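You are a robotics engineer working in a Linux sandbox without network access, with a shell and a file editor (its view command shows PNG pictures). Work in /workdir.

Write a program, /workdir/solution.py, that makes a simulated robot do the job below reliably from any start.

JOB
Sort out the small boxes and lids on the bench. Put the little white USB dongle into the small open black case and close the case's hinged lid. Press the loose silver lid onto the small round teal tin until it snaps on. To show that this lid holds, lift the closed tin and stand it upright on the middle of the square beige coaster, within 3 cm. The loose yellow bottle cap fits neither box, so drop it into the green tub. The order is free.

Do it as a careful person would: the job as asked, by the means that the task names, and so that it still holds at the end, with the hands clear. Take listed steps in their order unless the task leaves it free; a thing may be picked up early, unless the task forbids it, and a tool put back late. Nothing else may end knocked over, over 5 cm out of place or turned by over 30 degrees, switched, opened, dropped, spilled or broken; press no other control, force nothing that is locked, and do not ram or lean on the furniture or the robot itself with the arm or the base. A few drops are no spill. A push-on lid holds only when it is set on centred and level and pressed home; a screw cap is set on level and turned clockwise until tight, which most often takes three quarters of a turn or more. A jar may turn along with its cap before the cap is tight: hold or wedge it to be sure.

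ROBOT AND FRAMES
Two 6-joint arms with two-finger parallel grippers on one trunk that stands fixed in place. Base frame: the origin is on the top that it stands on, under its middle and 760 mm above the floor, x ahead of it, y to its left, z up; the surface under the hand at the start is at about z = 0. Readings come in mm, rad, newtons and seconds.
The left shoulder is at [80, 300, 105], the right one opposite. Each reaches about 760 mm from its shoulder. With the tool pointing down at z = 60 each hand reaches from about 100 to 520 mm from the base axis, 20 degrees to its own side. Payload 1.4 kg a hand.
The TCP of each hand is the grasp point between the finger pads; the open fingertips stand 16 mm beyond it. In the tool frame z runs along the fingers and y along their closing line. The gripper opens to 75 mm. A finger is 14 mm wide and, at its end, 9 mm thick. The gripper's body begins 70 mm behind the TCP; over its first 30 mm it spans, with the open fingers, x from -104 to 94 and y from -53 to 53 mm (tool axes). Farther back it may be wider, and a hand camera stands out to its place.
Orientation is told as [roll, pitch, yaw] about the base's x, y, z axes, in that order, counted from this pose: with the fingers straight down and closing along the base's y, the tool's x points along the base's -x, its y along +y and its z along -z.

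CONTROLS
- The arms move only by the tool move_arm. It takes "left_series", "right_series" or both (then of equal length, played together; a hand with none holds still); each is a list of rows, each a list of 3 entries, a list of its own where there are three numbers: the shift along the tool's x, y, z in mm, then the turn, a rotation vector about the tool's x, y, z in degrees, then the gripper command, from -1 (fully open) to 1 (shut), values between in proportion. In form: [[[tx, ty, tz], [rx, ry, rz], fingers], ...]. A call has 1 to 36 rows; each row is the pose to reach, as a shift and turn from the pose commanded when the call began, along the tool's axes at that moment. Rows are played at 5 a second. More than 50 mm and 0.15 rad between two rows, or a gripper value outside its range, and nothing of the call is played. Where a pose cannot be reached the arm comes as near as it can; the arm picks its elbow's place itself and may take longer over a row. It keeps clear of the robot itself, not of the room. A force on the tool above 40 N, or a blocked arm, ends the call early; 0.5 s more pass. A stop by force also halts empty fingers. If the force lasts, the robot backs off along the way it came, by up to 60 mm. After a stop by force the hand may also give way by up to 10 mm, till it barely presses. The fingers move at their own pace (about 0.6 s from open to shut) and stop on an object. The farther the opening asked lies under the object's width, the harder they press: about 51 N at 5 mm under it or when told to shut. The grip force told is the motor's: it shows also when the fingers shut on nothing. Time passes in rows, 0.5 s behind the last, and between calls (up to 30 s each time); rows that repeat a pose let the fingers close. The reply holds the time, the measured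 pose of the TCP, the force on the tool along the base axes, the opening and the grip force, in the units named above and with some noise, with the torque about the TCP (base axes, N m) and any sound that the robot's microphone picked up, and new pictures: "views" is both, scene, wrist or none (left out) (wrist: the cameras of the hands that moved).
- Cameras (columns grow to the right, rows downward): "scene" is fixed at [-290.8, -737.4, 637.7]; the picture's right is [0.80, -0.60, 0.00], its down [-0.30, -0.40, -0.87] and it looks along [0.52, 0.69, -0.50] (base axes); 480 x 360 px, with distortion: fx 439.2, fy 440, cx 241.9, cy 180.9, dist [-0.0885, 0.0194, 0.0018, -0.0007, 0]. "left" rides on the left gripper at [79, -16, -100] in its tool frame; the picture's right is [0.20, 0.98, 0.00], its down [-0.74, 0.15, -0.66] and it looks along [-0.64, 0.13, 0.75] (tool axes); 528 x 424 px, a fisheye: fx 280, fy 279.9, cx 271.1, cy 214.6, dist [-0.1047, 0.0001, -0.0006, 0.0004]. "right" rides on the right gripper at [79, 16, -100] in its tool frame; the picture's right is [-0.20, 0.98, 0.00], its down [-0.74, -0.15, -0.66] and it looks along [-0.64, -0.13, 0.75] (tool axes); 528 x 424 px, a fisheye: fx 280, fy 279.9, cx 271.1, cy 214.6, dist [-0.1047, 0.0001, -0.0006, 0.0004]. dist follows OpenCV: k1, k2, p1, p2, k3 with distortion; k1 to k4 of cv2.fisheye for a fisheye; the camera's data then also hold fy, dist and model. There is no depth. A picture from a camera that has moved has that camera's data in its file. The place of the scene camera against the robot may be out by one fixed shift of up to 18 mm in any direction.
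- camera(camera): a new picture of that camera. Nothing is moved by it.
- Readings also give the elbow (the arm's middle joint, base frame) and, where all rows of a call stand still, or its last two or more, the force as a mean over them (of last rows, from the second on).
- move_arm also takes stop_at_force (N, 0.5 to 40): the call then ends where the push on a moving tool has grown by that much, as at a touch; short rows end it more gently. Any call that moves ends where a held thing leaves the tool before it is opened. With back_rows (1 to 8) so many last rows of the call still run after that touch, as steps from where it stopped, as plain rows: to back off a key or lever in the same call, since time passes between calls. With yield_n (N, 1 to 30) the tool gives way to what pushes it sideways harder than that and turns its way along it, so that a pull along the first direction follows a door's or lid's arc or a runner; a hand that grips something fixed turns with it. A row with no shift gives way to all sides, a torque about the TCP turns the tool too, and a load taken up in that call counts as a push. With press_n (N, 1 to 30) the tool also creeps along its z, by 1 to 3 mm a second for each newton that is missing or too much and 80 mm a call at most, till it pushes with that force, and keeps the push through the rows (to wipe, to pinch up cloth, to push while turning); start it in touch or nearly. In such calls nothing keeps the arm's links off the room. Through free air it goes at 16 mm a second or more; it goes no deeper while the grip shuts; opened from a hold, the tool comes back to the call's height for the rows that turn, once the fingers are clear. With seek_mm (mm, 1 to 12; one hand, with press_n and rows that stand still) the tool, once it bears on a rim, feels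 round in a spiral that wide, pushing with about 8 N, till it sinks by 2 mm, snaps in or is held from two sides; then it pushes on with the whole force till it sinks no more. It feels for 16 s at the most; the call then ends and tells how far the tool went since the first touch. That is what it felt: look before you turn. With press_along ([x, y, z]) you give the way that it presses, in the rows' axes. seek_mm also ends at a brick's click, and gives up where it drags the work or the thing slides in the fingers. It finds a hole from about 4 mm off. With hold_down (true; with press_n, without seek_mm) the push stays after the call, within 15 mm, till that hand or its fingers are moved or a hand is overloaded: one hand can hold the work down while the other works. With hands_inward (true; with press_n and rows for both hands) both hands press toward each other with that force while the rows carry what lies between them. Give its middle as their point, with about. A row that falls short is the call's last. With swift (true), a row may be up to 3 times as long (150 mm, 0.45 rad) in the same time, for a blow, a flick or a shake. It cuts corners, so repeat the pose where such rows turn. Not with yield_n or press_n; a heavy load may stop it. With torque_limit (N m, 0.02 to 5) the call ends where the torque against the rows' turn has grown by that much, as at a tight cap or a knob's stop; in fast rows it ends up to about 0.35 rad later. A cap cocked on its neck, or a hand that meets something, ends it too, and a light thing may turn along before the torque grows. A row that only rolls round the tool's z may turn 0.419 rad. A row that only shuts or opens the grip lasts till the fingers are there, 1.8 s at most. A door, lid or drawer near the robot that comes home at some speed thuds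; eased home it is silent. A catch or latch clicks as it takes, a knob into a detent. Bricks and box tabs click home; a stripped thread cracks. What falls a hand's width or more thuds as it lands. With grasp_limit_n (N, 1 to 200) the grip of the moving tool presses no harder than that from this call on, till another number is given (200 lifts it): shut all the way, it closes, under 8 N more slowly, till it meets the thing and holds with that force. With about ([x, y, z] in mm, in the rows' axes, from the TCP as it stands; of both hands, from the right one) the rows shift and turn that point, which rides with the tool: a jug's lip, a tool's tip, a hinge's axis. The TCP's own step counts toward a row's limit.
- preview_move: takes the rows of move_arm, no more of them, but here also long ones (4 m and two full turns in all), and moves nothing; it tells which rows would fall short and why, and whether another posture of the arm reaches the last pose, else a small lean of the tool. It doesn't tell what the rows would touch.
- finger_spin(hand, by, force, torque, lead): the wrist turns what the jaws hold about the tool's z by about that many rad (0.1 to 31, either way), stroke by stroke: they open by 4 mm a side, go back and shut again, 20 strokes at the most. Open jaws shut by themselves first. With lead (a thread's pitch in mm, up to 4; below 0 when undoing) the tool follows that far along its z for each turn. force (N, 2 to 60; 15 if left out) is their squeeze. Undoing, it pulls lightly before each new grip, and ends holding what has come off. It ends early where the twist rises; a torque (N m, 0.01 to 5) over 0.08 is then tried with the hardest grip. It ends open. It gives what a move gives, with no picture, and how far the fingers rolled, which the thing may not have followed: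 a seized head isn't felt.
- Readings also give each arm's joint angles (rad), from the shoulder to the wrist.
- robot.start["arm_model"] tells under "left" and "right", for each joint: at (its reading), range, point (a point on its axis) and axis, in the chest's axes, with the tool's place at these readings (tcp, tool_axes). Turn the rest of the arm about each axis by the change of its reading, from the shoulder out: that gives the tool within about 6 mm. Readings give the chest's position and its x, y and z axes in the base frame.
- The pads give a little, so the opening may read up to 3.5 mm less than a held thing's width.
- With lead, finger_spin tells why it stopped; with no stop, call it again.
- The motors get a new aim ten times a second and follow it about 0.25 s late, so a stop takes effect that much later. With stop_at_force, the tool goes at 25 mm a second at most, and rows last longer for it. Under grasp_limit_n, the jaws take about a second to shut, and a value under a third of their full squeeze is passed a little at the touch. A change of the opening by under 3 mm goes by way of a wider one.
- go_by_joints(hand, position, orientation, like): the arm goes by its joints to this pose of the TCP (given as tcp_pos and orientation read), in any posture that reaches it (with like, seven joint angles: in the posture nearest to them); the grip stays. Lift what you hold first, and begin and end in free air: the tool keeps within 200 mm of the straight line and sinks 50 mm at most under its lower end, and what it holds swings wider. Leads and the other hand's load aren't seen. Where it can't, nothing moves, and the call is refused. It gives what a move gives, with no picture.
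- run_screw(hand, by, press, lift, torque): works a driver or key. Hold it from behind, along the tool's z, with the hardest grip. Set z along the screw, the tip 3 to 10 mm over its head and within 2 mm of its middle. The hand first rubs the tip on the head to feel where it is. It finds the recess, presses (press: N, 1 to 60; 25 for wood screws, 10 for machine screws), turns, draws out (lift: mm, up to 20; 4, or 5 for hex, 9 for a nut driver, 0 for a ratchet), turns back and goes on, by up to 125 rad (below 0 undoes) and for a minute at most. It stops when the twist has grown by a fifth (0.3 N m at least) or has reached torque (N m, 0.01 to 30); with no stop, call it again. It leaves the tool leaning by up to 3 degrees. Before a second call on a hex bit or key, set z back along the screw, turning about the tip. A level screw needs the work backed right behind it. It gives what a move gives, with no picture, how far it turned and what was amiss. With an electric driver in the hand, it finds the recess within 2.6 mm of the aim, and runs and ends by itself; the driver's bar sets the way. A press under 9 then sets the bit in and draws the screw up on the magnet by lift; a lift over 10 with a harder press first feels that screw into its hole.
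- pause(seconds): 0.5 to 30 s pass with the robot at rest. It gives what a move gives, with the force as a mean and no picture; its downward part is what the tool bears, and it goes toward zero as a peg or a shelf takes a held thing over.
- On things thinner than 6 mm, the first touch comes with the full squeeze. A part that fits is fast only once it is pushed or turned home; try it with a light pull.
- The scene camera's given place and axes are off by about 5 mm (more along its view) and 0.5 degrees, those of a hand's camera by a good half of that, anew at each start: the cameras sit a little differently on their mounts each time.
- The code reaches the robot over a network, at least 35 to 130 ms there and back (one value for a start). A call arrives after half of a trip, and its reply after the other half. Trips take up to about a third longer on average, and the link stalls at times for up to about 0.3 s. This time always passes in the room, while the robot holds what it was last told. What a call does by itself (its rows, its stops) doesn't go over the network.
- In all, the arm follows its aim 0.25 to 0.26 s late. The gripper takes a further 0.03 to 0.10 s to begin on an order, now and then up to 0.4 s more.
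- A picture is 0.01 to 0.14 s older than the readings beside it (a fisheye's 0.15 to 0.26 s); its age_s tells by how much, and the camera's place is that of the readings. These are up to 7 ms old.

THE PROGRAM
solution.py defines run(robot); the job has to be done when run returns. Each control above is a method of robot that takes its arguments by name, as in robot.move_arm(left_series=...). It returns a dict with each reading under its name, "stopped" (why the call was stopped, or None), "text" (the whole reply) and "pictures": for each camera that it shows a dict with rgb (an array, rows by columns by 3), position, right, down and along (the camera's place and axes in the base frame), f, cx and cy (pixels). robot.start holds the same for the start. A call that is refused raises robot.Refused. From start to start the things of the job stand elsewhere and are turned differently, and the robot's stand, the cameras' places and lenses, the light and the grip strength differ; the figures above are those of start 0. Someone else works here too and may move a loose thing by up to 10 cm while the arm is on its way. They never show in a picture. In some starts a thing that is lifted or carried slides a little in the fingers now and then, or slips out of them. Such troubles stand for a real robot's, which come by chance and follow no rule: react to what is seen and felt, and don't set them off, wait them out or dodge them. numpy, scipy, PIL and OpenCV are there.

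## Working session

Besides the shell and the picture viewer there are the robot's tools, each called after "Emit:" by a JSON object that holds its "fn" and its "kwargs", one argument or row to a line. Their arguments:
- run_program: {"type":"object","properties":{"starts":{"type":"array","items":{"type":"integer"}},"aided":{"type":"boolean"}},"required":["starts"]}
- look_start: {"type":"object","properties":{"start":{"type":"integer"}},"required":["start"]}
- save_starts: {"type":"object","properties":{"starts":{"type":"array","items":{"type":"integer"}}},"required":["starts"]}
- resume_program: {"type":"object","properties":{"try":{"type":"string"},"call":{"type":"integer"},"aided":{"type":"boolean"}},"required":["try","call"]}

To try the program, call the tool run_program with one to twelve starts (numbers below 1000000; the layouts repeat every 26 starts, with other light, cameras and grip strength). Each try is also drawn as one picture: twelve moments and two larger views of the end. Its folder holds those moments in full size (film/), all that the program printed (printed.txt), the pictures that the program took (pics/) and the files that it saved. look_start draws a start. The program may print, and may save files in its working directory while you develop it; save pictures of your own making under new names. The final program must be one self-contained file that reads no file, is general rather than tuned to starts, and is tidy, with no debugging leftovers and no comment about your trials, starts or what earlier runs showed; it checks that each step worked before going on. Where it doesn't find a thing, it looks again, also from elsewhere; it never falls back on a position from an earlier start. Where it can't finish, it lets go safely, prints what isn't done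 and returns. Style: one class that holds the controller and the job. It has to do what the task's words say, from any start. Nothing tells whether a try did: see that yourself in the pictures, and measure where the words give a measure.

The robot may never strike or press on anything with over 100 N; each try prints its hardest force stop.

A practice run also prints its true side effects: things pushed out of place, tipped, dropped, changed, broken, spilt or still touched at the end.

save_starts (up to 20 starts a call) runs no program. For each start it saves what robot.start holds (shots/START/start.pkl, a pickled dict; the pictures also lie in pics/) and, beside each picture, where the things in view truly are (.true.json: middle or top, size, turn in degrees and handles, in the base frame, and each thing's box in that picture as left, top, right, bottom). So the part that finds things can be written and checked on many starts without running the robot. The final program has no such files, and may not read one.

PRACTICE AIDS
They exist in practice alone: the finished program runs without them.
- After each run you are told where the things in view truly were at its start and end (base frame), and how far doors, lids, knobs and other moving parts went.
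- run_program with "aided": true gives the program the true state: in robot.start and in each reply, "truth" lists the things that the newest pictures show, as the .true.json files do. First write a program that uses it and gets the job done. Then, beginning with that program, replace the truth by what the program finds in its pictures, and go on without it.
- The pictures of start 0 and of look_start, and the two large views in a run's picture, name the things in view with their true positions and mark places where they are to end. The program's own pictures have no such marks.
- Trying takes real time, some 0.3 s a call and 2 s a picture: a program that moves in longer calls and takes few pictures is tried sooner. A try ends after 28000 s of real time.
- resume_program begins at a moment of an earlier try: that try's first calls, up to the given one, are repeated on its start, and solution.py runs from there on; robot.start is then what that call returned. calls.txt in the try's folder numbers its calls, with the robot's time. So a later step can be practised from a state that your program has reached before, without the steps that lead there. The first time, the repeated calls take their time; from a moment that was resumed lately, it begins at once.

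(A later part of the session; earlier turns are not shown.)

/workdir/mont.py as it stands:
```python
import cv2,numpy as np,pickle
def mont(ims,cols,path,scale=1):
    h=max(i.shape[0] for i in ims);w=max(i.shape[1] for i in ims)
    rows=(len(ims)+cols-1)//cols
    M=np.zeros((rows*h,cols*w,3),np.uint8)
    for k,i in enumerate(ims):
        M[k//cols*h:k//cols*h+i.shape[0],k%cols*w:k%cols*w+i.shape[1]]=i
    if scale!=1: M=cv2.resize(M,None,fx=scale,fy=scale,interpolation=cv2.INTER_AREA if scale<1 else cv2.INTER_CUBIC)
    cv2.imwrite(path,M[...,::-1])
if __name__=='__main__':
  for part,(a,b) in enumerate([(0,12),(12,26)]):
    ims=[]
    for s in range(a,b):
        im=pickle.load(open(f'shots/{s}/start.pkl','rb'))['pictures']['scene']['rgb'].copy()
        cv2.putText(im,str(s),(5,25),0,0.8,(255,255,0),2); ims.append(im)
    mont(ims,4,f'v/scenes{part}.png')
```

```bash
cd /workdir && cat src/e_plan.py src/f_move.py
```

```text
    # ------------------------------------------------------------------ planning

    @staticmethod
    def other(hand):
        return HANDS[hand == HANDS[0]]

    def posture(self, hand, radius, heading, height, yaw, pitch, roll):
        """Joints for a pose told about the arm's own foot, in degrees that count toward the middle."""
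        heading, yaw, roll = np.radians([heading, yaw, roll]) * MIRROR[hand]
        facing = turn(UP * heading)
        place = self.arms[hand].point[0] * (1, 1, 0) + facing @ (radius, 0, height)
        q, _ = self.solve(hand, place, facing @ turn([roll, 0, 0]) @ turn([0, np.radians(pitch), 0]) @ bearing(yaw, 0))
        return np.clip(q, *(self.arms[hand].limits + (0.04, -0.04)).T)

    def hand_points(self, hand, opening):
        """Points on the fingers, the gripper's body and its camera, in the tool frame."""
        fingers = [self.finger_points(opening, side) for side in (-1, 1)]
        between = [(points + np.roll(points, 2 * len(FINGER), 0)) / 2 for points in fingers]
        body = self.grid((-104, 100, -54, 55), -70.0, 18).reshape(-1, 3)
        camera = self.arms[hand].eye + self.grid((-18, 19, -20, 21), 25.0, 18).reshape(-1, 3)
        wrist = at_height(outline(90, 90, 45, (-55, 0), 8), -190)
        return np.concatenate(fingers + between + [body, camera, wrist])

    @staticmethod
    def hold(name, foot, tilt, width):
        """A thing in the fingers: the middle of its foot in the tool frame, and the tilt that keeps it level."""
        *plan_view, height = SHAPES[name].size
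        rim = outline(*plan_view, count=12)
        points = np.concatenate([at_height(rim, z) for z in (0, height / 2, height)])
        return Record(name=name, width=width, foot=foot, tilt=tilt, points=foot + points @ bearing(0, tilt))

    def clearance(self, points, ignore=None, within=None):
        """The least distance from each set of points to what stands on the bench; within a box, to its walls."""
        blocks = [(np.array([x, y, 0]), 0.0, size, False) for x, y, size in FIXTURES]
        for name, thing in self.things.items():
            if name != ignore:
                blocks.append((thing.place, thing.yaw, SHAPES[name].size, name == within))
            if name != ignore and name == "open case":
                blocks += [(thing.place + turn(UP * thing.yaw) @ (0, y, 0), thing.yaw, size, False) for y, size in OPEN_LID]
        least = np.inf
        for place, yaw, size, hollow in blocks:
            aside = outside(points, place, yaw, size)
            aside = -aside - WALL if hollow else aside
            above = points[..., 2] - place[2] - size[3]
            distance = np.hypot(np.maximum(aside, 0), np.maximum(above, 0)) + np.minimum(np.maximum(aside, above), 0)
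            least = np.minimum(least, distance.min(-1))
        return least

    def choose(self, hands, path, opening, anchor=PINCH, yaws=YAWS, tilts=TILTS, leans=0.0, **exempt):
        """The best hand and bearing of the tool for taking its anchor point along a path.

        The merit is about 2.5 for an easy plan, below -5 where the hand would touch something and
        below -50 where it does not reach.
        """
        yaw, tilt = (values.ravel() for values in np.meshgrid(yaws, tilts))
        axes = bearing(yaw, tilt + np.broadcast_to(leans, len(path))[:, None])
        places = np.asarray(path)[:, None] - axes @ anchor
        options = []
        for hand in hands:
            q, margin = self.solve(hand, places, axes)
            points = places[..., None, :] + self.hand_points(hand, opening) @ np.swapaxes(axes, -1, -2)
            room, margin = self.clearance(points, **exempt).min(0), margin.min(0)
            detour = np.abs(q[0] - self.read_joints(hand)).max(-1)
            merit = (np.minimum(room, 8) / 4 + np.minimum(room, 25) / 40 + 6 * np.minimum(margin - 0.15, 0)
                     - 1.5 * np.abs(tilt) - 0.1 * np.abs(q[-1, :, 5]) - 0.1 * np.abs(q[-1, :, 0])
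                     + 0.3 * (detour < 0.2) - 10 * (room < -3) - 100 * (margin < 0.03))
            k = merit.argmax()
            options.append(Record(hand=hand, axes=bearing(yaw[k], tilt[k]), tilt=tilt[k], anchor=anchor, path=path,
                                  opening=opening, q=q[0, k], merit=merit[k], room=room[k]))
        return max(options, key=lambda option: option.merit)

    def yaws_facing(self, name):
        """Yaws that keep the camera, and the flat of the fingers, off the hinge side of the case."""
        return self.thing(name).yaw + YAWS[:13] if name == "open case" else YAWS

    def grasp_plan(self, name, goal, onward):
        """The grasp from which the hand also gets on best with the thing, and can look at its goal."""
        thing, look = self.thing(name), SHAPES[name]
        options = []
        for skew, width, shift, drawback in DONGLE_GRIPS if name == "dongle" else [(0, look.size[1], 0, 0)]:
            yaws = thing.yaw + np.radians([skew, skew + 180]) if look.period else YAWS
            spot = thing.place + turn(UP * thing.yaw) @ (shift, 0, 0)
            for hand, tilt in product(HANDS, TILTS):
                grip = look.grip + 7 * abs(np.sin(tilt))
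                path = [spot + z * UP for z in (max(60, look.size[3] + 30), look.size[3] + 16, grip)]
                plan = self.choose([hand], path, width + LEEWAY, yaws=yaws, tilts=[tilt], ignore=name)
                plan.held = self.hold(name, PINCH - grip * bearing(0, tilt)[2], tilt, width)
                plan.merit -= drawback
                options.append(plan)
        options = sorted(options, key=lambda plan: -plan.merit)[:14]
        blind = {hand: self.vantage_plan(goal, [hand]).merit < -5 for hand in HANDS}
        return max(options, key=lambda plan: plan.merit + max(onward(plan.hand, plan.held).merit - 4 * blind[plan.hand], -8))

    def vantage_plan(self, name, hands=HANDS):
        """A pose from which the camera looks steeply down on a thing, past the fingers and their load."""
        spot = self.thing(name).place + (TALLEST + 12) * UP
        return self.choose(hands, [spot], 50, np.array([50, 0, TIP]), self.yaws_facing(name))

    def filling_plan(self, box, hand, held):
        """The way into a box, as deep as its walls allow and a little off its hinge side."""
        thing, rim = self.thing(box), SHAPES[box].size[3]
        spot = thing.place + turn(UP * thing.yaw) @ (0, -3, 0)
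        for depth in (10, 4, -4):
            plan = self.choose([hand], [spot + z * UP for z in (rim + 28, rim + 10, rim - depth)], held.width + 8,
                               held.foot, tilts=[held.tilt], ignore=held.name, within=box)
            if plan.room > 4:
                break
        plan.merit += depth / 30
        return plan

    def closing_plan(self):
        """The way down behind the open lid of the case and over its hinge."""
        case = self.thing("open case")
        angles = np.radians(np.arange(100, 15, -10))
        arc = HINGE + np.c_[0 * angles, 16 * np.sin(angles) - 42 * np.cos(angles), 42 * np.sin(angles) + 16 * np.cos(angles)]
        path = case.place + np.r_[[(0, 70, 110), (0, 70, 72)], arc, [(0, -12, 56)]] @ turn(UP * case.yaw).T
        return self.choose(HANDS, path, 0, yaws=self.yaws_facing("open case"), ignore="open case")

    def capping_plan(self, hand, held):
        path = [self.thing("open tin").place + z * UP for z in (100, 80, 90, LID_SEAT)]
        return self.choose([hand], path, held.width + LEEWAY, held.foot, tilts=[held.tilt], leans=[HOOK, HOOK, 0, 0], ignore="open tin")

    def standing_plan(self, spot, hand, held):
        path = [spot + z * UP for z in (30, 10, 0)]
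        return self.choose([hand], path, held.width + LEEWAY, held.foot, tilts=[held.tilt], ignore=held.name)

    def free_spot(self):
        """A bare place near the middle of the bench, where both hands reach."""
        spots = self.grid((150, 400, -300, 300), 0.0, 15).reshape(-1, 3)
        return spots[np.argmax(10 * np.minimum(self.clearance(spots[:, None]), 65) - norm(spots - (260, 0, 0)))]

    # ------------------------------------------------------------------ moving

    def play(self, hand, places, axes, rest=2, **options):
        """Send poses, as the robot reads them, in as many calls as they need; tell what stopped them."""
        arm = self.arms[hand]
        grip = float(np.clip(1 - 2 * arm.opening / OPEN, -1, 1))
        poses = list(zip(places, axes)) + [(places[-1], axes[-1])] * rest
        for first in range(0, len(poses), 36):
            start, start_axes = arm.aim
            batch = poses[first:first + 36]
            rows = [[((place - start) @ start_axes).tolist(),
                     np.degrees(turn_between(start_axes, frame) @ start_axes).tolist(), grip] for place, frame in batch]
            self.reading = self.robot.move_arm(**{hand + "_series": rows}, **options)
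            self.snapped |= "snap" in str(self.reading.get("heard"))
            stopped = self.reading["stopped"] or next((key for key in self.reading if "out of reach" in key), "")
            arm.aim = self.read_pose(hand) if stopped else batch[-1]
            if "row's line" in stopped:
                row = min(int(re.search(r"row (\d+)", stopped)[1]), len(batch)) - 1
                line = np.linspace(batch[row - 1][0] if row else start, batch[row][0], 20)
                arm.aim = line[norm(line - arm.aim[0]).argmin()], batch[row][1]
            if arm.held and ("left the tool" in stopped or self.read_gap(hand) < 0.4 * arm.held.width):
                name, arm.held = arm.held.name, None
                raise RuntimeError(f"the {name} slipped out of the fingers")
            if stopped:
                return stopped
        return ""

    @staticmethod
    def require_free(stopped):
        if stopped:
            raise RuntimeError(f"a move was cut short: {stopped}")

    def stay(self, hand, rows, **options):
        place, axes = self.arms[hand].aim
        return self.play(hand, [place], [axes], rows - 1, **options)

    def photograph(self, hand):
        self.stay(hand, 2, views="wrist")
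        return self.reading["pictures"][hand]

    def set_fingers(self, hand, opening):
        arm = self.arms[hand]
        if opening != arm.opening:
            arm.opening, arm.held = opening, None
            self.stay(hand, 6)

    def aimed_joints(self, hand):
        """The joints that belong to the pose last commanded."""
        arm = self.arms[hand]
        q = self.read_joints(hand)
        place, axes = self.tool_pose(hand, q)
        read, read_axes = self.read_pose(hand)
        return self.solve(hand, place + arm.aim[0] - read, axes @ read_axes.T @ arm.aim[1], q)[0]

    def trim(self, hand):
        """After a free move, allow from now on for a share of what the tool rests off its aim."""
        arm = self.arms[hand]
        (place, axes), (read, read_axes) = arm.aim, self.read_pose(hand)
        arm.aim = (place + read) / 2, turn(turn_between(axes, read_axes) / 3) @ axes

    def aim_at(self, hand, q, rest):
        place, axes, _, _ = self.chain(hand, q)
        return self.play(hand, [place], [axes], rest)

    def run_through(self, hand, corners, step, **options):
        """Move through postures, straight in the joints, easing in and out."""
        corners = np.array([self.aimed_joints(hand), *corners])
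        fine = np.concatenate([np.linspace(a, b, 12)[:-1] for a, b in zip(corners, corners[1:])] + [corners[-1:]])
        places, axes, _, _ = self.chain(hand, fine)
        effort = np.maximum(norm(np.diff(places, axis=0)) / step,
                            norm(turn_between(axes[:-1], axes[1:])) / min(0.12, step / 80))
        run = np.r_[0, np.cumsum(effort + 1e-9)]
        paces = np.ones(int(np.ceil(run[-1])) + 1)
        paces[[0, -1]] = 0.5
        spots = np.cumsum(paces) / paces.sum() * run[-1]
        places, axes, _, _ = self.chain(hand, np.stack([np.interp(spots, run, joint) for joint in fine.T], 1))
        return self.play(hand, places, axes, **options)

    def raised(self, hand, q):
        """The posture lifted to each cruising height, leaning outward where the wrist needs it."""
        place, axes = self.tool_pose(hand, q)
        leans = turn(-np.arange(0, 0.9, 0.1)[:, None] * self.chain(hand, q)[3][1])
        lifts = np.maximum(CRUISE - place[2], 0)
        options, margin = self.solve(hand, place + lifts[:, None, None] * UP, leans @ axes, q)
        return options[np.arange(len(lifts)), (margin > 0.02).argmax(1)]

    def travel(self, hand, goal):
        """Go to a posture over everything in the way; what the hand holds stays as low as it may."""
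        arm = self.arms[hand]
        points = self.hand_points(hand, self.read_gap(hand))
        if arm.held:
            points = np.r_[points, arm.held.points]
        routes = np.linspace(self.raised(hand, self.read_joints(hand)), self.raised(hand, goal), 20)
        places, axes = self.tool_pose(hand, routes)
        swept = places[..., None, :] + points @ np.swapaxes(axes, -1, -2)
        room = self.clearance(swept).min(0)
        if not arm.held and norm(places[0, 0, :2] - places[-1, 0, :2]) > 60:
            room = np.minimum(room, swept[..., 2].min((0, 2)) - TALLEST)
        best = np.argmax(np.minimum(room, 18) - CRUISE / 50)
        self.require_free(self.run_through(hand, [routes[0, best], routes[-1, best], goal], 25 if arm.held else 40))
        self.trim(hand)

    def park(self, hand):
        goal = self.posture(hand, *PARK)
        if np.abs(goal - self.read_joints(hand)).max() > 0.15:
            self.travel(hand, goal)

    def anchor_place(self, plan):
        place, axes = self.tool_pose(plan.hand, self.read_joints(plan.hand))
        return place + axes @ plan.anchor

    def slide(self, plan, path, step=12, lean=0.0, **options):
        """Take the plan's anchor point along straight lines, leaning the tool about it; tell what stopped it."""
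        q = self.read_joints(plan.hand)
        present = turn_between(plan.axes, self.tool_pose(plan.hand, q)[1]) @ plan.axes[:, 1]
        corners = np.c_[[self.anchor_place(plan), *path], [present] + [lean] * len(path)]
        fine = np.concatenate([np.linspace(a, b, 4)[1:] for a, b in zip(corners, corners[1:])])
        axes = plan.axes @ turn(fine[:, 3:] * (0, 1, 0))
        q, margin = self.solve(plan.hand, fine[:, :3] - axes @ plan.anchor, axes, q)
        if margin.min() < 0:
            raise RuntimeError(f"the {plan.hand} hand does not reach that far")
        return self.run_through(plan.hand, q, step, **options)

    def move(self, plan, path, step=12, lean=0.0):
        self.require_free(self.slide(plan, path, step, lean))
        self.trim(plan.hand)

    def settle(self, plan, target, lean=0.0):
        """Go to the target and work off what the joints' friction leaves of the way."""
        for _ in range(4):
            self.move(plan, [target], 8, lean)
            if norm(self.anchor_place(plan) - target) < 1.2:
                break

    def touch_down(self, plan, target, step=2.5):
        """Lower gently until something bears the hand; tell how far above the target that is."""
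        for _ in range(2):                  # the joints' friction can feign a touch as the arm sets off
            self.slide(plan, [target], step, stop_at_force=6)
            short = self.anchor_place(plan)[2] - target[2]
            if short < 3.5:
                break
        return short

    def press_till_snap(self, plan):
        """Push straight down, harder and harder, with an aim that allows for the give of each joint."""
        hand = plan.hand
        rest = self.aimed_joints(hand)
        tcp, axes, points, directions = self.chain(hand, self.read_joints(hand))
        torques = np.cross(directions, tcp + axes @ plan.anchor - points) @ -UP / 1000
        softness = SOFTNESS + self.arms[hand].flaws[6:12]
        for force in range(8, 40, 5):
            if self.snapped or self.aim_at(hand, rest + softness * torques * force, 2):
                break
        self.aim_at(hand, rest, 2)
```

```bash
cd /workdir && cat src/g_job.py; cat build.sh devtail.py
```

```text
    # ------------------------------------------------------------------ handling things

    def hover(self, name, plan):
        """Take the hand to where a plan begins."""
        if plan.merit < -5:
            raise RuntimeError(f"no hand gets at the {name}")
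        self.park(self.other(plan.hand))
        self.travel(plan.hand, plan.q)

    def approach(self, name, planner):
        """Hover as planned and look; plan anew for as long as things turn out to lie elsewhere."""
        plan = planner()
        for _ in range(5):
            self.hover(name, plan)
            if not self.arms[plan.hand].held:
                self.set_fingers(plan.hand, plan.opening)
            view = self.look(plan.hand)
            for other in [key for key in self.things if key != name and self.in_sight(key, view) > 0.9]:
                self.follow(other, view)
            place = self.things[name].place
            if self.in_sight(name, view) > 0.6 and not self.follow(name, view):
                raise RuntimeError(f"the {name} is not where it was")
            old, plan = plan, planner()
            if (plan.merit > -5 and plan.hand == old.hand and np.abs(plan.q - old.q).max() < 0.2
                    and norm(self.things[name].place - place) < 10):
                return plan
        raise RuntimeError(f"the {name} does not stay put")

    def pick_up(self, name, goal, onward):
        """Grasp a thing with the hand that can take it on from there, lift it and return that hand."""
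        plan = self.approach(name, lambda: self.grasp_plan(name, goal, onward))
        hand, width = plan.hand, plan.held.width
        self.set_fingers(hand, plan.opening)
        self.move(plan, plan.path[1:2])
        self.settle(plan, plan.path[2])
        self.set_fingers(hand, 0)
        if not width - 7 < self.read_gap(hand) < width + 4:
            self.set_fingers(hand, max(plan.opening, self.read_gap(hand) + 6))
            raise RuntimeError(f"the fingers missed the {name}")
        place, axes = self.tool_pose(hand, self.read_joints(hand))
        foot = (np.r_[plan.path[2][:2], self.things.pop(name).place[2]] - place) @ axes * (1, 0, 1)
        self.arms[hand].held = self.hold(name, foot, plan.tilt, width)
        self.move(plan, [plan.path[2] + 28 * UP], 8)
        return hand

    def stand_down(self, plan):
        """Lower what the hand holds until it stands, let go and rise clear of it."""
        self.move(plan, plan.path[1:2])
        self.touch_down(plan, plan.path[2] - 2 * UP)
        self.set_fingers(plan.hand, plan.opening)
        self.move(plan, [plan.path[2] + 40 * UP])

    def recover(self):
        """Set down whatever a hand still holds, on a bare place, and take the hands out of the way."""
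        for hand, arm in self.arms.items():
            try:
                if arm.held:
                    plan = self.standing_plan(self.free_spot(), hand, arm.held)
                    self.travel(hand, plan.q)
                    self.stand_down(plan)
                self.park(hand)
                self.set_fingers(hand, OPEN)
            except self.setbacks as trouble:
                print(f"Setback: {trouble}")

    def lies_in(self, name, box):
        self.approach(box, lambda: self.vantage_plan(box))
        return self.shows_inside(box, name, self.views[-1])

    def put_away(self, name, box):
        """Put a small thing into an open box, unless it lies there already."""
        if self.lies_in(name, box):
            return
        hand = self.pick_up(name, box, lambda hand, held: self.filling_plan(box, hand, held))
        self.approach(box, lambda: self.vantage_plan(box, [hand]))
        plan = self.filling_plan(box, hand, self.arms[hand].held)
        self.hover(box, plan)
        self.settle(plan, plan.path[1])
        self.touch_down(plan, plan.path[2])
        self.set_fingers(hand, plan.opening)
        self.move(plan, plan.path[:1])
        if not self.lies_in(name, box):
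            raise RuntimeError(f"the {name} did not land in the {box}")

    def close_case(self):
        plan = self.approach("open case", self.closing_plan)
        self.move(plan, plan.path[:2])
        self.move(plan, plan.path[2:], 5)
        short = self.touch_down(plan, plan.path[-1] - 13 * UP, 0.5)
        self.move(plan, [plan.path[-1] + 40 * UP])
        plan = self.vantage_plan("open case")
        self.hover("case", plan)
        view = self.look(plan.hand)
        still_open, shut = (self.search(name, [view], self.things["open case"], 25, 30) for name in CASES)
        if short > 9 or still_open.score > max(shut.score, SHAPES["open case"].least):
            raise RuntimeError("the lid of the case did not shut")
        del self.things["open case"]
        self.things["shut case"] = shut

    def seat_lid(self, hand):
        """Hook the slanted lid over the rim, draw it home and level it; return the plan if it went on."""
        arm = self.arms[hand]
        self.approach("open tin", lambda: self.vantage_plan("open tin", [hand]))
        plan = self.capping_plan(hand, arm.held)
        self.hover("open tin", plan)
        tin = self.things["open tin"]
        if not self.shows_tin(self.look(hand), tin.place):
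            return None
        plan.anchor = arm.held.foot
        plan.axes = plan.axes @ turn([0, arm.held.tilt - plan.tilt, 0])
        sideways = plan.axes[:, 1]
        low_side = np.cross(UP, sideways)
        self.move(plan, [tin.place + 13 * low_side + z * UP for z in (96, 84)], 5, HOOK)
        self.settle(plan, tin.place + 12 * low_side + HOOKING[0][1] * UP, HOOK)
        for shift, height, slant in HOOKING:
            self.require_free(self.slide(plan, [tin.place + shift * low_side + height * UP], 2, slant * HOOK))
        self.snapped = False
        tin.place = np.r_[self.anchor_place(plan)[:2], tin.place[2]]
        if self.touch_down(plan, tin.place + (LID_SEAT - 1) * UP) < 5.5:
            return plan
        loose = tin.place + 83 * UP
        self.move(plan, [loose + shake * sideways for shake in (3, -3, 3, -3, 0)] + [loose + 17 * UP], 5)
        return None

    def cap_tin(self):
        hand = self.pick_up("lid", "open tin", self.capping_plan)
        plan = self.seat_lid(hand) or self.seat_lid(hand)
        if not plan:
            raise RuntimeError("the lid does not go onto the tin")
        self.press_till_snap(plan)
        self.set_fingers(hand, plan.opening)
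        self.things["closed tin"] = self.things.pop("open tin")
        self.lid_pressed = True
        self.move(plan, [self.things["closed tin"].place + 100 * UP])

    def stand_tin(self):
        """Lift the tin by its lid, which shows that the lid holds, and stand it on the coaster."""
        def onto_coaster(hand, held):
            return self.standing_plan(self.thing("coaster").place + SHAPES["coaster"].size[3] * UP, hand, held)

        tin = self.thing("closed tin")
        hand = self.pick_up("closed tin", "coaster", onto_coaster)
        arm = self.arms[hand]
        view = self.look(hand)
        place, axes = self.tool_pose(hand, view.q + view.play)
        if not self.shows_tin(view, place + axes @ arm.held.foot, axes @ bearing(0, arm.held.tilt)[2]):
            self.things["open tin"], self.lid_pressed = tin, False
            arm.held = self.hold("lid", PINCH * (1, 0, 0) + (TIP + 1) * UP, arm.held.tilt, arm.held.width)
            raise RuntimeError("the lid came off the tin")
        self.lid_proven = True
        plan = self.approach("coaster", lambda: onto_coaster(hand, arm.held))
        self.stand_down(plan)
        self.things["closed tin"] = Record(place=plan.path[2], yaw=0.0, score=0.0)

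    # ------------------------------------------------------------------ the job

    def see_to_cap(self):
        self.put_away("cap", "tub")

    def see_to_case(self):
        if not (self.dongle_stowed and "shut case" in self.things):
            self.put_away("dongle", "open case")
            self.dongle_stowed = True
            self.close_case()

    def see_to_tin(self):
        def off_middle():
            return norm((self.thing("closed tin").place - self.thing("coaster").place)[:2])

        if "closed tin" not in self.things:
            self.cap_tin()
        if not self.lid_proven or off_middle() > 20:
            self.stand_tin()
        self.approach("closed tin", lambda: self.vantage_plan("closed tin"))
        if off_middle() > 20:
            raise RuntimeError("the tin is not on the middle of the coaster")

    def run(self):
        chores = [("the yellow cap is not in the tub", self.see_to_cap),
                  ("the dongle is not shut in the case", self.see_to_case),
                  ("the tin does not stand closed on the coaster", self.see_to_tin)]
        for attempt in range(ROUNDS):
            try:
                self.take_stock((0, 7, -7)[attempt % 3])
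                while chores:
                    chores[0][1]()
                    del chores[0]
            except self.setbacks as trouble:
                print(f"Setback: {trouble}")
                chores = chores[1:] + chores[:1]
            self.recover()
            if not chores:
                break
        for shortfall, _ in chores:
            print(f"Not done: {shortfall}.")


def run(robot):
    Job(robot).run()
#!/bin/bash
cd /workdir; cat src/*.py > job.py
if [ "$1" = final ]; then cp job.py solution.py; else cat job.py devtail.py $2 > solution.py; fi
python -m pyflakes job.py 2>/dev/null; python -c "import ast;ast.parse(open('solution.py').read())"


# ---- development harness
import pickle, time, traceback, copy
np.set_printoptions(precision=1, suppress=True, linewidth=200)
_out = open('debug.txt', 'w')
def dbg(*a):
    print(*a, file=_out); _out.flush()
_print = print
def print(*a, **k):
    if 'file' in k: return _print(*a, **k)
    _print(*a); dbg('PRINT', *a)
class Spy:
    def __init__(s, r): s.r = r; s.start = r.start; s.Refused = r.Refused; s.n = 0; s.job = None; s.log = []
    def __getattr__(s, name):
        def call(**k):
            res = getattr(s.r, name)(**k); s.n += 1
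            if name == 'move_arm':
                h = 'left' if 'left_series' in k else 'right'; rows = k[h + '_series']
                q = np.array(res[h + '_joint angles'])[JOINTS]; p, R = s.job.tool_pose(h, q)
                extra = {a: b for a, b in res.items() if not a.startswith(('left_', 'right_', 'chest')) and a not in ('t', 'text', 'pictures', 'truth', 'stopped') and 'joints allow' not in a}
                who = '<'.join(f.name for f in traceback.extract_stack()[-3:-9:-1] if f.name not in ('wrap', 'run_through', 'stay', 'slide', 'aim_at', 'photograph'))
                dbg('%3d t%.0f %s %s n%d' % (s.n, res['t'], h[0], '<'.join(who.split('<')[:2]), len(rows)), {a: b for a, b in k.items() if 'series' not in a} or '', 'tcp', p, 'z', np.degrees(R[:2, 2]), 'F', np.array(res[h + '_wrist_force']), 'gap', res[h + '_finger_gap'], (res['stopped'] or '')[:75], extra or '')
            s.log.append((name, k, {a: b for a, b in res.items() if a != 'pictures'}))
            return res
        return call
def _trace(name, show):
    f = getattr(Job, name)
    def wrap(self, *a, **k):
        t = time.time(); r = f(self, *a, **k); dbg('      *', name, show(self, a, k, r), '%.1fs' % (time.time() - t)); return r
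    setattr(Job, name, wrap)
_trace('search', lambda s, a, k, r: '%s %dv %s -> %s yaw %.0f score %.2f' % (a[0], len(a[1]), a[3:], r.place, np.degrees(r.yaw), r.score))
_trace('approach', lambda s, a, k, r: '%s: %s yaw %.0f tilt %.0f merit %.2f room %.1f end %s' % (a[0], r.hand, np.degrees(np.arctan2(-r.axes[0, 1], r.axes[1, 1])), np.degrees(r.tilt), r.merit, r.room, r.path[-1]))
_trace('measure_lid', lambda s, a, k, r: '0.00 foot %s tilt %.1f' % (s.arms[a[0]].held.foot, np.degrees(s.arms[a[0]].held.tilt)))
_trace('pick_up', lambda s, a, k, r: '%s foot %s tilt %.1f gap %.1f' % (a[0], s.arms[r].held.foot, np.degrees(s.arms[r].held.tilt), s.read_gap(r)))
_trace('shows_tin', lambda s, a, k, r: '%.2f' % r)
_trace('shows_inside', lambda s, a, k, r: '%s %s' % (a[1], r))
_trace('touch_down', lambda s, a, k, r: '%.1f' % r)
_trace('look', lambda s, a, k, r: 'view %d matches %d play %s' % (len(s.views) - 1, sum(len(m) for p, m in s.matches.items() if len(s.views) - 1 in p), np.degrees(r.play).round(2).tolist()))
_trace('calibrate', lambda s, a, k, r: '%s %s' % (r, [np.degrees(s.arms[h].flaws[:6]) for h in HANDS]))
_trace('fit_camera_mount', lambda s, a, k, r: '%s %s' % (r, s.arms[a[0]].eye))
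_add = Job.add_view; _all = []
def add_view(self, hand, picture):
    v = _add(self, hand, picture); v.call = self.robot.n; v.held = copy.deepcopy(self.arms[hand].held); v.gap = self.read_gap(hand); v.things = dict(self.things); _all.append(v); return v
Job.add_view = add_view
def _shrink(v):
    if v.tones is not None:
        v.base = (np.log(v.lens['rgb'][0, 0].astype(np.float32) + 8) - v.tones[0, 0]); v.tones = v.grain = None; v.clear = v.clear.astype(np.uint8); v.bare = v.bare.astype(np.uint8)
def _grow(v):
    v.tones = (np.log(v.lens['rgb'].astype(np.float32) + 8) - v.base if v.tones is None else v.tones).astype(np.float32); v.clear = v.clear.astype(np.float32); v.bare = v.bare.astype(np.float32)
_stock = Job.take_stock
def take_stock(self, *a):
    for v in self.views: _shrink(v)
    self.views = []
    return _stock(self, *a)
Job.take_stock = take_stock
RESUME = None
EXPERIMENT = Job.run
def run(robot):
    spy = Spy(robot)
    if RESUME:
        d, _ = pickle.load(open('/workdir/runs/%s/state.pkl' % RESUME[0], 'rb')); job = spy.job = Job.__new__(Job); job.__dict__.update(d)
        job.robot = spy; job.setbacks = (RuntimeError, robot.Refused); job.reading = robot.start; spy.n = RESUME[1]
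        later = [v for v in job.views if v.call > RESUME[1]]
        job.views = [v for v in job.views if v.call <= RESUME[1]]; job.matches = {k: m for k, m in job.matches.items() if max(k) < len(job.views)}
        if later: job.things = later[0].things
        for v in job.views: _grow(v)
        job.__dict__.setdefault('lid_pressed', False); job.snapped = False
        job.matches = {}
        for v in job.views: job.map_grain(v)
        job.link_views(range(len(job.views)), 3); job.adjust((1, .8, .8))
        for h in HANDS:
            a = job.arms[h]; a.aim = job.read_pose(h); a.held = None; a.opening = round(job.read_gap(h))
    else:
        job = spy.job = Job(spy)
    try:
        EXPERIMENT(job)
    except Exception:
        print(traceback.format_exc()[-1500:])
    finally:
        job.views = [v for v in job.views if not any(v is w for w in _all)] + _all; job.setbacks = None
        for v in job.views: _shrink(v)
        pickle.dump(({k: v for k, v in job.__dict__.items() if k != 'robot'}, spy.log), open('state.pkl', 'wb'))
```

```bash
cd /workdir; pgrep -af t10; cat runs/030_start89/debug.txt | cut -c1-260 | sed -n '30,140p'
```

```text
 28 t64 l take_stock<take_stock n2 {'views': 'wrist'} tcp [238.1  45.2 150.4] z [-0.1 -0.1] F [-1.4  2.5 -1.8] gap 75.1  
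 29 t70 l travel<take_stock n26  tcp [346.4 134.2 145.5] z [0.2 0. ] F [-2.9  0.9 -0.5] gap 75.1  
 30 t71 l take_stock<take_stock n2 {'views': 'wrist'} tcp [346.4 134.2 145.5] z [0.2 0. ] F [-2.9  1.2 -1.1] gap 75.1  
 31 t76 l travel<take_stock n22  tcp [384.3 241.6 149.4] z [ 3.2 19.2] F [ 0.2  0.5 -0.2] gap 75.1  
 32 t77 l take_stock<take_stock n2 {'views': 'wrist'} tcp [384.3 241.6 149.4] z [ 3.2 19.2] F [ 0.   0.4 -0.4] gap 75.1  
 33 t82 l travel<take_stock n20  tcp [375.  356.4 150.1] z [-0.2  0.3] F [ 0.2 -1.  -0.3] gap 75.1  
 34 t83 l take_stock<take_stock n2 {'views': 'wrist'} tcp [375.  356.4 150.1] z [-0.2  0.3] F [-0.8 -0.4  0.8] gap 75.1  
 35 t85 l travel<park n6  tcp [266.2 374.3 159.8] z [-0.3  0.1] F [2.8 0.3 1.7] gap 75.1  
      * calibrate True [array([ 0.1,  0.5,  1.2,  3.1,  2.3, -0.8]), array([ 0.3, -0.6,  0.7,  1.8, -1.1, -1.3])] 71.8s
      * search coaster 14v () -> [316.2 -91.5   0. ] yaw 18 score 0.97 26.0s
      * search tub 14v () -> [ 338.4 -491.7    0. ] yaw 5 score 0.86 27.5s
      * search open case 14v () -> [341.9  97.5   0. ] yaw -171 score 0.71 48.5s
      * search shut case 14v () -> [341.4  91.5   0. ] yaw -80 score 0.62 17.2s
      * search open tin 14v () -> [ 149.  -205.9    0. ] yaw 0 score 0.89 9.0s
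      * search closed tin 14v () -> [ 148.3 -204.3    0. ] yaw 0 score 0.59 12.3s
      * search lid 14v () -> [ 328.6 -234.4    0. ] yaw 0 score 0.97 14.7s
      * search cap 14v () -> [ 226.6 -313.1    0. ] yaw 0 score 0.92 10.8s
      * search dongle 14v () -> [ 97.6 -34.1   0. ] yaw 16 score 0.78 13.3s
 36 t119 r travel<hover n14  tcp [ 337.3 -540.9  121.1] z [ 0.  -0.1] F [ 2.6 -2.9  1.7] gap 75.0  
 37 t121 r set_fingers<approach n6  tcp [ 338.1 -541.5  121.9] z [-0.  -0.2] F [-2.   1.5 -0.1] gap 49.9  
 38 t122 r look<approach n2 {'views': 'wrist'} tcp [ 338.1 -541.5  121.9] z [-0.  -0.2] F [-2.5  2.   0.2] gap 49.9  
      * look view 14 matches 102 play [-0.1, -0.05, 0.06, 0.11, -0.0, 0.04] 5.6s
      * search tub 1v (8, 12) -> [ 342.  -492.6    0. ] yaw 5 score 0.81 0.1s
      * approach tub: right yaw -90 tilt 0 merit 2.77 room 35.0 end [ 342.  -492.6  105. ] 40.5s
      * shows_inside cap False 0.0s
 39 t131 r travel<hover n19  tcp [ 229.3 -312.7   72.2] z [0.1 0.1] F [-0.9 -0.5  0. ] gap 49.9  
 40 t132 r set_fingers<approach n6  tcp [ 229.3 -312.5   71.9] z [0.  0.3] F [-1.   0.7  0.1] gap 46.8  
 41 t134 r look<approach n2 {'views': 'wrist'} tcp [ 229.3 -312.5   71.9] z [0.  0.3] F [ 0.2 -0.1  0.6] gap 46.8  
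      * look view 15 matches 178 play [-0.09, 0.04, 0.02, -0.06, 0.07, 0.08] 6.3s
      * search cap 1v (8, 12) -> [ 225.  -312.5    0. ] yaw 0 score 0.92 0.0s
      * approach cap: right yaw -0 tilt 0 merit 2.86 room 23.1 end [ 225.  -312.5    7.5] 29.3s
 42 t139 r move<pick_up n6  tcp [ 227.5 -312.4   39.5] z [0.1 0.2] F [-0.2  0.6  1.4] gap 46.8  
 43 t141 r move<settle n6  tcp [ 227.2 -312.3   17.9] z [0.1 0.2] F [0.3 0.1 0.9] gap 46.8  
 44 t143 r set_fingers<pick_up n6  tcp [ 227.6 -312.8   17.7] z [0.1 0.2] F [1.  0.3 3.2] gap 30.0  
 45 t145 r move<pick_up n7  tcp [ 227.8 -313.    44.1] z [0.  0.2] F [ 0.4 -0.1 -0.9] gap 30.0  
      * pick_up cap foot [ 2.6  0.  17.7] tilt 0.0 gap 30.0 43.4s
 46 t148 r travel<hover n17  tcp [ 324.7 -416.5  107.5] z [ 0.4 -0.1] F [ 2.8 -2.2  0.4] gap 0.2 stopped in row 11 (right hand): the held thing left the tool; the commanded {'stopped in row 11 (right hand)': 'the held thing left the tool; the commanded pose is
PRINT Setback: the cap slipped out of the fingers
 47 t151 r travel<park n9  tcp [ 266.8 -375.9  159.8] z [0.2 0.1] F [ 1.8 -1.7  1.1] gap 0.2  
 48 t153 r set_fingers<recover n6  tcp [ 266.7 -375.6  159.9] z [0.1 0.1] F [ 0.5 -0.3 -0.7] gap 74.9  
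 49 t155 r travel<take_stock n6  tcp [ 277.6 -369.9  151.6] z [0.1 0. ] F [-2.3  0.6 -0.3] gap 74.9  
 50 t156 r take_stock<take_stock n2 {'views': 'wrist'} tcp [ 277.6 -369.9  151.6] z [0.1 0. ] F [-1.5  0.1  0.4] gap 74.9  
 51 t159 r travel<take_stock n9  tcp [ 244.  -226.   150.1] z [-0.2 -0. ] F [1.9 1.2 1.5] gap 74.9  
 52 t160 r take_stock<take_stock n2 {'views': 'wrist'} tcp [ 244.  -226.   150.1] z [-0.2 -0. ] F [2.2 1.  1.8] gap 74.9  
 53 t163 r travel<take_stock n9  tcp [ 152.6 -123.5  148.8] z [-0. -0.] F [0.6 1.5 0.4] gap 74.9  
 54 t164 r take_stock<take_stock n2 {'views': 'wrist'} tcp [ 152.6 -123.5  148.8] z [-0. -0.] F [1.2 1.9 1.2] gap 74.9  
 55 t167 r travel<take_stock n12  tcp [205.5 -27.8 150.1] z [0.3 0.2] F [-0.7 -3.7 -1.4] gap 74.9  
 56 t168 r take_stock<take_stock n2 {'views': 'wrist'} tcp [205.5 -27.8 150.1] z [0.3 0.2] F [-1.3 -2.7 -1.5] gap 74.9  
 57 t175 r travel<take_stock n26  tcp [ 323.6 -101.4  144.4] z [ 0.2 -0.3] F [0.5 0.7 1.6] gap 74.9  
 58 t176 r take_stock<take_stock n2 {'views': 'wrist'} tcp [ 323.6 -101.4  144.4] z [ 0.2 -0.3] F [0.6 1.3 1.2] gap 74.9  
 59 t181 r travel<take_stock n22  tcp [ 374.8 -202.9  150.3] z [  5.4 -18.7] F [-1.  -0.8 -0.9] gap 74.9  
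 60 t182 r take_stock<take_stock n2 {'views': 'wrist'} tcp [ 374.8 -202.9  150.3] z [  5.4 -18.7] F [-1.  -1.  -0.8] gap 74.9  
 61 t187 r travel<take_stock n20  tcp [ 380.8 -317.9  150.8] z [ 0.1 -0.6] F [-4.3 -0.3 -0.5] gap 74.9  
 62 t188 r take_stock<take_stock n2 {'views': 'wrist'} tcp [ 380.8 -317.9  150.8] z [ 0.1 -0.6] F [-3.   0.7 -1.8] gap 74.9  
 63 t191 r travel<park n7  tcp [ 266.7 -376.1  160.8] z [-0.4 -0. ] F [ 2.1 -1.3  1.2] gap 74.9  
 64 t193 l travel<take_stock n6  tcp [277.4 369.5 149.9] z [-0.1 -0.2] F [0.5 0.1 0.5] gap 75.1  
 65 t194 l take_stock<take_stock n2 {'views': 'wrist'} tcp [277.4 369.5 149.9] z [-0.1 -0.2] F [ 0.  -0.3 -0.8] gap 75.1  
 66 t197 l travel<take_stock n9  tcp [246.  224.8 150.1] z [ 0.1 -0.2] F [ 0.7 -0.5  1. ] gap 75.1  
 67 t198 l take_stock<take_stock n2 {'views': 'wrist'} tcp [246.  224.8 150.1] z [ 0.1 -0.2] F [ 0.9 -1.2  0.1] gap 75.1  
 68 t201 l travel<take_stock n9  tcp [153.6 123.1 149.7] z [-0.1 -0.1] F [ 1.1 -2.8  0.8] gap 75.1  
 69 t202 l take_stock<take_stock n2 {'views': 'wrist'} tcp [153.4 123.4 149.3] z [-0.1 -0. ] F [ 0.9 -1.8  2.2] gap 75.1  
 70 t207 l travel<take_stock n21  tcp [143.1 -35.  149.7] z [0.2 0.1] F [-0.3  2.8 -1.6] gap 75.1  
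 71 t208 l take_stock<take_stock n2 {'views': 'wrist'} tcp [143.1 -35.  149.7] z [0.2 0.1] F [-1.   3.7 -2. ] gap 75.1  
 72 t211 l travel<take_stock n10  tcp [323.5 101.5 144.2] z [0.  0.3] F [ 3.2 -2.5  1.4] gap 75.1  
 73 t212 l take_stock<take_stock n2 {'views': 'wrist'} tcp [323.  101.7 144.3] z [-0.1  0.3] F [ 2.6 -1.6  1.3] gap 75.1  
 74 t218 l travel<take_stock n22  tcp [374.4 202.8 148.5] z [ 5.4 18.5] F [ 2.7 -2.6  1.1] gap 75.1  
 75 t218 l take_stock<take_stock n2 {'views': 'wrist'} tcp [374.4 202.8 148.5] z [ 5.4 18.5] F [ 2.2 -1.4  1.1] gap 75.1  
 76 t224 l travel<take_stock n20  tcp [379.9 317.6 152.1] z [0.2 0.5] F [-3.5  0.  -1.5] gap 75.1  
 77 t225 l take_stock<take_stock n2 {'views': 'wrist'} tcp [379.9 317.6 152.1] z [0.2 0.5] F [-3.  -0.3 -0.9] gap 75.1  
 78 t227 l travel<park n7  tcp [266.8 374.6 160.3] z [-0.2  0. ] F [1.8 0.4 0.6] gap 75.1  
      * calibrate True [array([ 0.2,  0. ,  1.2,  3.1,  2.3, -0.8]), array([ 0.3, -0.2,  1. ,  1.8, -1. , -1.2])] 57.7s
      * search coaster 14v () -> [315.9 -90.8   0. ] yaw 18 score 0.97 10.0s
      * search tub 14v () -> [ 341.1 -490.5    0. ] yaw 6 score 0.86 5.1s
      * search open case 14v () -> [343.3  97.9   0. ] yaw -172 score 0.67 18.1s
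      * search shut case 14v () -> [336.8 104.    0. ] yaw 9 score 0.42 12.7s
      * search open tin 14v () -> [ 149.  -204.4    0. ] yaw 0 score 0.88 6.0s
      * search closed tin 14v () -> [349.3 496.6   0. ] yaw 0 score 0.60 6.7s
      * search lid 14v () -> [ 328.6 -232.9    0. ] yaw 0 score 0.98 9.4s
      * search cap 14v () -> [ 275.7 -344.3    0. ] yaw 0 score 0.92 7.8s
      * search dongle 14v () -> [ 96.9 -34.5   0. ] yaw 18 score 0.83 7.2s
 79 t260 l travel<hover n13  tcp [380.5  70.4 132.8] z [ 9.8 -7.2] F [ 1.9 -1.   1.4] gap 75.1  
 80 t262 l set_fingers<approach n6  tcp [379.7  71.1 131.6] z [ 9.6 -7. ] F [ 1.4 -0.7  1.6] gap 50.0  
 81 t263 l look<approach n2 {'views': 'wrist'} tcp [379.7  71.1 131.6] z [ 9.6 -7. ] F [ 1.1 -1.4  0.9] gap 50.0  
      * look view 14 matches 66 play [0.08, 0.01, 0.01, -0.01, -0.04, -0.03] 5.9s
      * search open case 1v (8, 12) -> [343.5  98.5   0. ] yaw -171 score 0.78 0.5s
      * approach open case: left yaw -36 tilt -12 merit 2.55 room 25.2 end [343.5  98.5 105. ] 34.6s
      * shows_inside dongle False 0.1s
 82 t276 l travel<park n13  tcp [269.9 375.  159.9] z [ 0.1 -0. ] F [2.3 1.7 1.5] gap 50.0  
 83 t282 r travel<hover n24  tcp [102.4 -37.1  69.2] z [-10.   31.8] F [-0.2  0.4  1.2] gap 74.9  
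 84 t284 r set_fingers<approach n6  tcp [102.6 -38.1  68.2] z [-9.9 32. ] F [ 0.   2.6 -0.1] gap 44.0  
 85 t285 r look<approach n2 {'views': 'wrist'} tcp [102.6 -38.1  68.2] z [-9.9 32. ] F [0.2 1.9 1.2] gap 44.0  
      * look view 15 matches 146 play [0.06, 0.05, 0.01, -0.02, -0.06, 0.0] 6.9s
      * search dongle 1v (8, 12) -> [ 97.2 -34.6   0. ] yaw 16 score 0.88 0.1s
 86 t300 r travel<park n24  tcp [ 268.1 -374.6  159.6] z [0.6 0.3] F [-1.9  0.7 -1.5] gap 44.0  
 87 t305 l travel<hover n19  tcp [100.1 -34.5  70.3] z [0.1 0.2] F [ 0.1 -0.4  1.3] gap 50.0  
 88 t307 l set_fingers<approach n6  tcp [ 99.9 -34.3  70.1] z [0.1 0.3] F [ 0.3 -0.8  1.7] gap 43.9  
 89 t308 l look<approach n2 {'views': 'wrist'} tcp [ 99.9 -34.3  70.1] z [0.1 0.3] F [ 1.  -0.9  1.4] gap 43.9  
      * look view 16 matches 160 play [0.04, 0.01, -0.04, -0.04, -0.11, -0.07] 5.3s
      * search dongle 1v (8, 12) -> [ 97.4 -34.    0. ] yaw 18 score 0.92 0.0s
 90 t320 l travel<park n19  tcp [266.5 375.  158.6] z [-0.3  0. ] F [-0.8  0.3 -0.5] gap 43.9  
 91 t326 r travel<hover n24  tcp [102.1 -37.2  70.4] z [-10.2  31.9] F [ 0.1 -0.9  1.4] gap 44.0  
 92 t327 r look<approach n2 {'views': 'wrist'} tcp [102.  -37.4  70.1] z [-10.2  31.8] F [ 0.1 -1.   2. ] gap 44.0  
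      * look view 17 matches 193 play [-0.09, -0.02, -0.03, 0.02, 0.03, 0.04] 6.3s
      * search dongle 1v (8, 12) -> [ 96.9 -34.5   0. ] yaw 14 score 0.85 0.1s
 93 t342 r travel<hover n15  tcp [102.3 -34.6  69.8] z [-33.5   0.7] F [-0.9 -0.6  1.6] gap 44.0  
 94 t344 r set_fingers<approach n6  tcp [101.4 -34.6  69.7] z [-33.5   0.5] F [-1.1 -1.2 -0.1] gap 28.9  
 95 t344 r look<approach n2 {'views': 'wrist'} tcp [101.4 -34.6  69.7] z [-33.5   0.5] F [-1.1 -1.6  0.1] gap 28.9  
      * look view 18 matches 121 play [-0.04, 0.0, -0.04, -0.03, -0.08, -0.03] 8.7s
      * search dongle 1v (8, 12) -> [ 97.2 -34.2   0. ] yaw 18 score 0.93 0.2s
 96 t357 r travel<hover n15  tcp [100.5 -37.4  69.5] z [-10.6  32. ] F [-0.4 -1.   0.9] gap 28.9  
 97 t359 r set_fingers<approach n6  tcp [100.3 -37.4  69.3] z [-10.6  32. ] F [-0.2 -1.4  0.1] gap 44.0  
```

```bash
cd /workdir && cat t10.py; cat off.py; cat sv.py
```

```text
from sv import *
J=state('013');rng=np.random.default_rng(int(sys.argv[1]));mv=float(sys.argv[2])
J.reading=pickle.load(open('shots/4/start.pkl','rb'))
for h in HANDS: J.arms[h].held=None
def f(p): return '%s%+.0f/%.0f%s'%(p.hand[0],np.degrees(p.tilt),min(p.room,99),'' if p.merit>-5 else '!!' if p.merit<-50 else '!')
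import re
def nominal(n,p): return p.held
for s in range(26):
    T=truth(s)
    if len(T)<7: print(s,'missing',set(NAMES.values())-set(T));continue
    J.things={n:Record(place=np.r_[t[:2],0],yaw=t[2],score=1) for n,t in T.items()};moved=''
    if mv:
        while 1:
            n=rng.choice(list(T));a=rng.uniform(0,7);p=J.things[n].place+mv*np.array([np.cos(a),np.sin(a),0])
            if J.clearance(p[None],ignore=n)>max(SHAPES[n].size[:2])/2+10: J.things[n].place=p;moved='%s->%d,%d'%(n,*p[:2]);break
    t=time.time();o=[]
    for n,b in(('cap','tub'),('dongle','open case')):
        v=J.vantage_plan(b);p=J.grasp_plan(n,b,lambda h,held:J.filling_plan(b,h,held));q=J.filling_plan(b,p.hand,nominal(n,p));del J.things[n]
        o+=[n,f(v),f(p)+'w%d'%p.held.width,f(J.vantage_plan(b,[p.hand])),f(q),'z%d'%q.path[-1][2]]
    o+=['close',f(J.closing_plan())];J.things['shut case']=J.things.pop('open case')
    p=J.grasp_plan('lid','open tin',J.capping_plan);o+=['lid',f(p),f(J.vantage_plan('open tin',[p.hand])),f(J.capping_plan(p.hand,nominal('lid',p)))];del J.things['lid']
    J.things['closed tin']=J.things.pop('open tin');c=J.things['coaster'].place+11*UP
    p=J.grasp_plan('closed tin','coaster',lambda h,held:J.standing_plan(c,h,held));o+=['tin',f(p),f(J.standing_plan(c,p.hand,nominal('closed tin',p)))];J.things['closed tin'].place=c;o+=[f(J.vantage_plan('closed tin'))]
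    l=' '.join(o)
    if '!' in l or '/-' in l: print(s,l,moved,'%.0fs'%(time.time()-t))
import pickle,json,sys,time,glob,numpy as np,cv2,importlib
np.set_printoptions(precision=2,suppress=True,linewidth=200)
open('job.py','w').write(''.join(open(f).read() for f in sorted(glob.glob('src/*.py'))))
import job
from job import *
from mont import mont
NAMES={'usb dongle':'dongle','charging case':'open case','string cleaner tin':'open tin','stone coaster':'coaster','lid':'cap','dead cell tub':'tub','tin lid':'lid'}
def truth(s):
    T={}
    for c in ['scene','left','right']:
        for t in json.load(open(f'shots/{s}/pics/000_{c}.true.json'))['things']:
            if t['name'] in NAMES: T[NAMES[t['name']]]=np.r_[t['centre'][:2],np.radians(t['yaw'])]
    if s%26==19 and 'dongle' not in T: pass
    return T
class Fake: pass
def load(run):
    L=pickle.load(open(f'runs/{run}/log.pkl','rb'))
    f=Fake();f.start=L[0][1];J=Job(f);J.ok=[]
    for t,r in L[1:]:
        if t in('wall','view'):
            h=list(r['pictures'])[0];J.reading=r
            if t=='wall':
                e=J.arms[h].eye.copy();J.ok.append((J.fit_camera_mount(h,r['pictures'][h]),J.arms[h].eye-e))
            else: J.add_view(h,r['pictures'][h])
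    return J
"""python sv.py RUN i j k ... : show views of a run"""
from off import *
def state(run):
    d,log=pickle.load(open(glob.glob(f'runs/{run}*/state.pkl')[0],'rb'));J=Job.__new__(Job);J.__dict__.update(d)
    for v in J.views: v.tones=(np.log(v.lens['rgb'].astype(np.float32)+8)-v.base if v.tones is None else v.tones).astype(np.float32);v.clear=v.clear.astype(np.float32);v.bare=v.bare.astype(np.float32)
    J.log=log
    return J
def img(v,gam=.7): return (255*(v.lens['rgb']/255.)**gam).astype(np.uint8)
if __name__=='__main__':
    J=state(sys.argv[1]);ims=[]
    crop=sys.argv[2]=='c'
    for i in sys.argv[2+crop:]:
        im=img(J.views[int(i)]).copy()
        if crop: im=cv2.resize(im[20:300,130:410],None,fx=1.7,fy=1.7,interpolation=cv2.INTER_CUBIC)
        cv2.putText(im,i+' #%d'%J.views[int(i)].call,(5,20),0,.6,(255,255,0));ims.append(im)
    mont(ims,4 if len(ims)>6 else 3,'v/a.png',1 if crop or len(ims)<=6 else .85)
```

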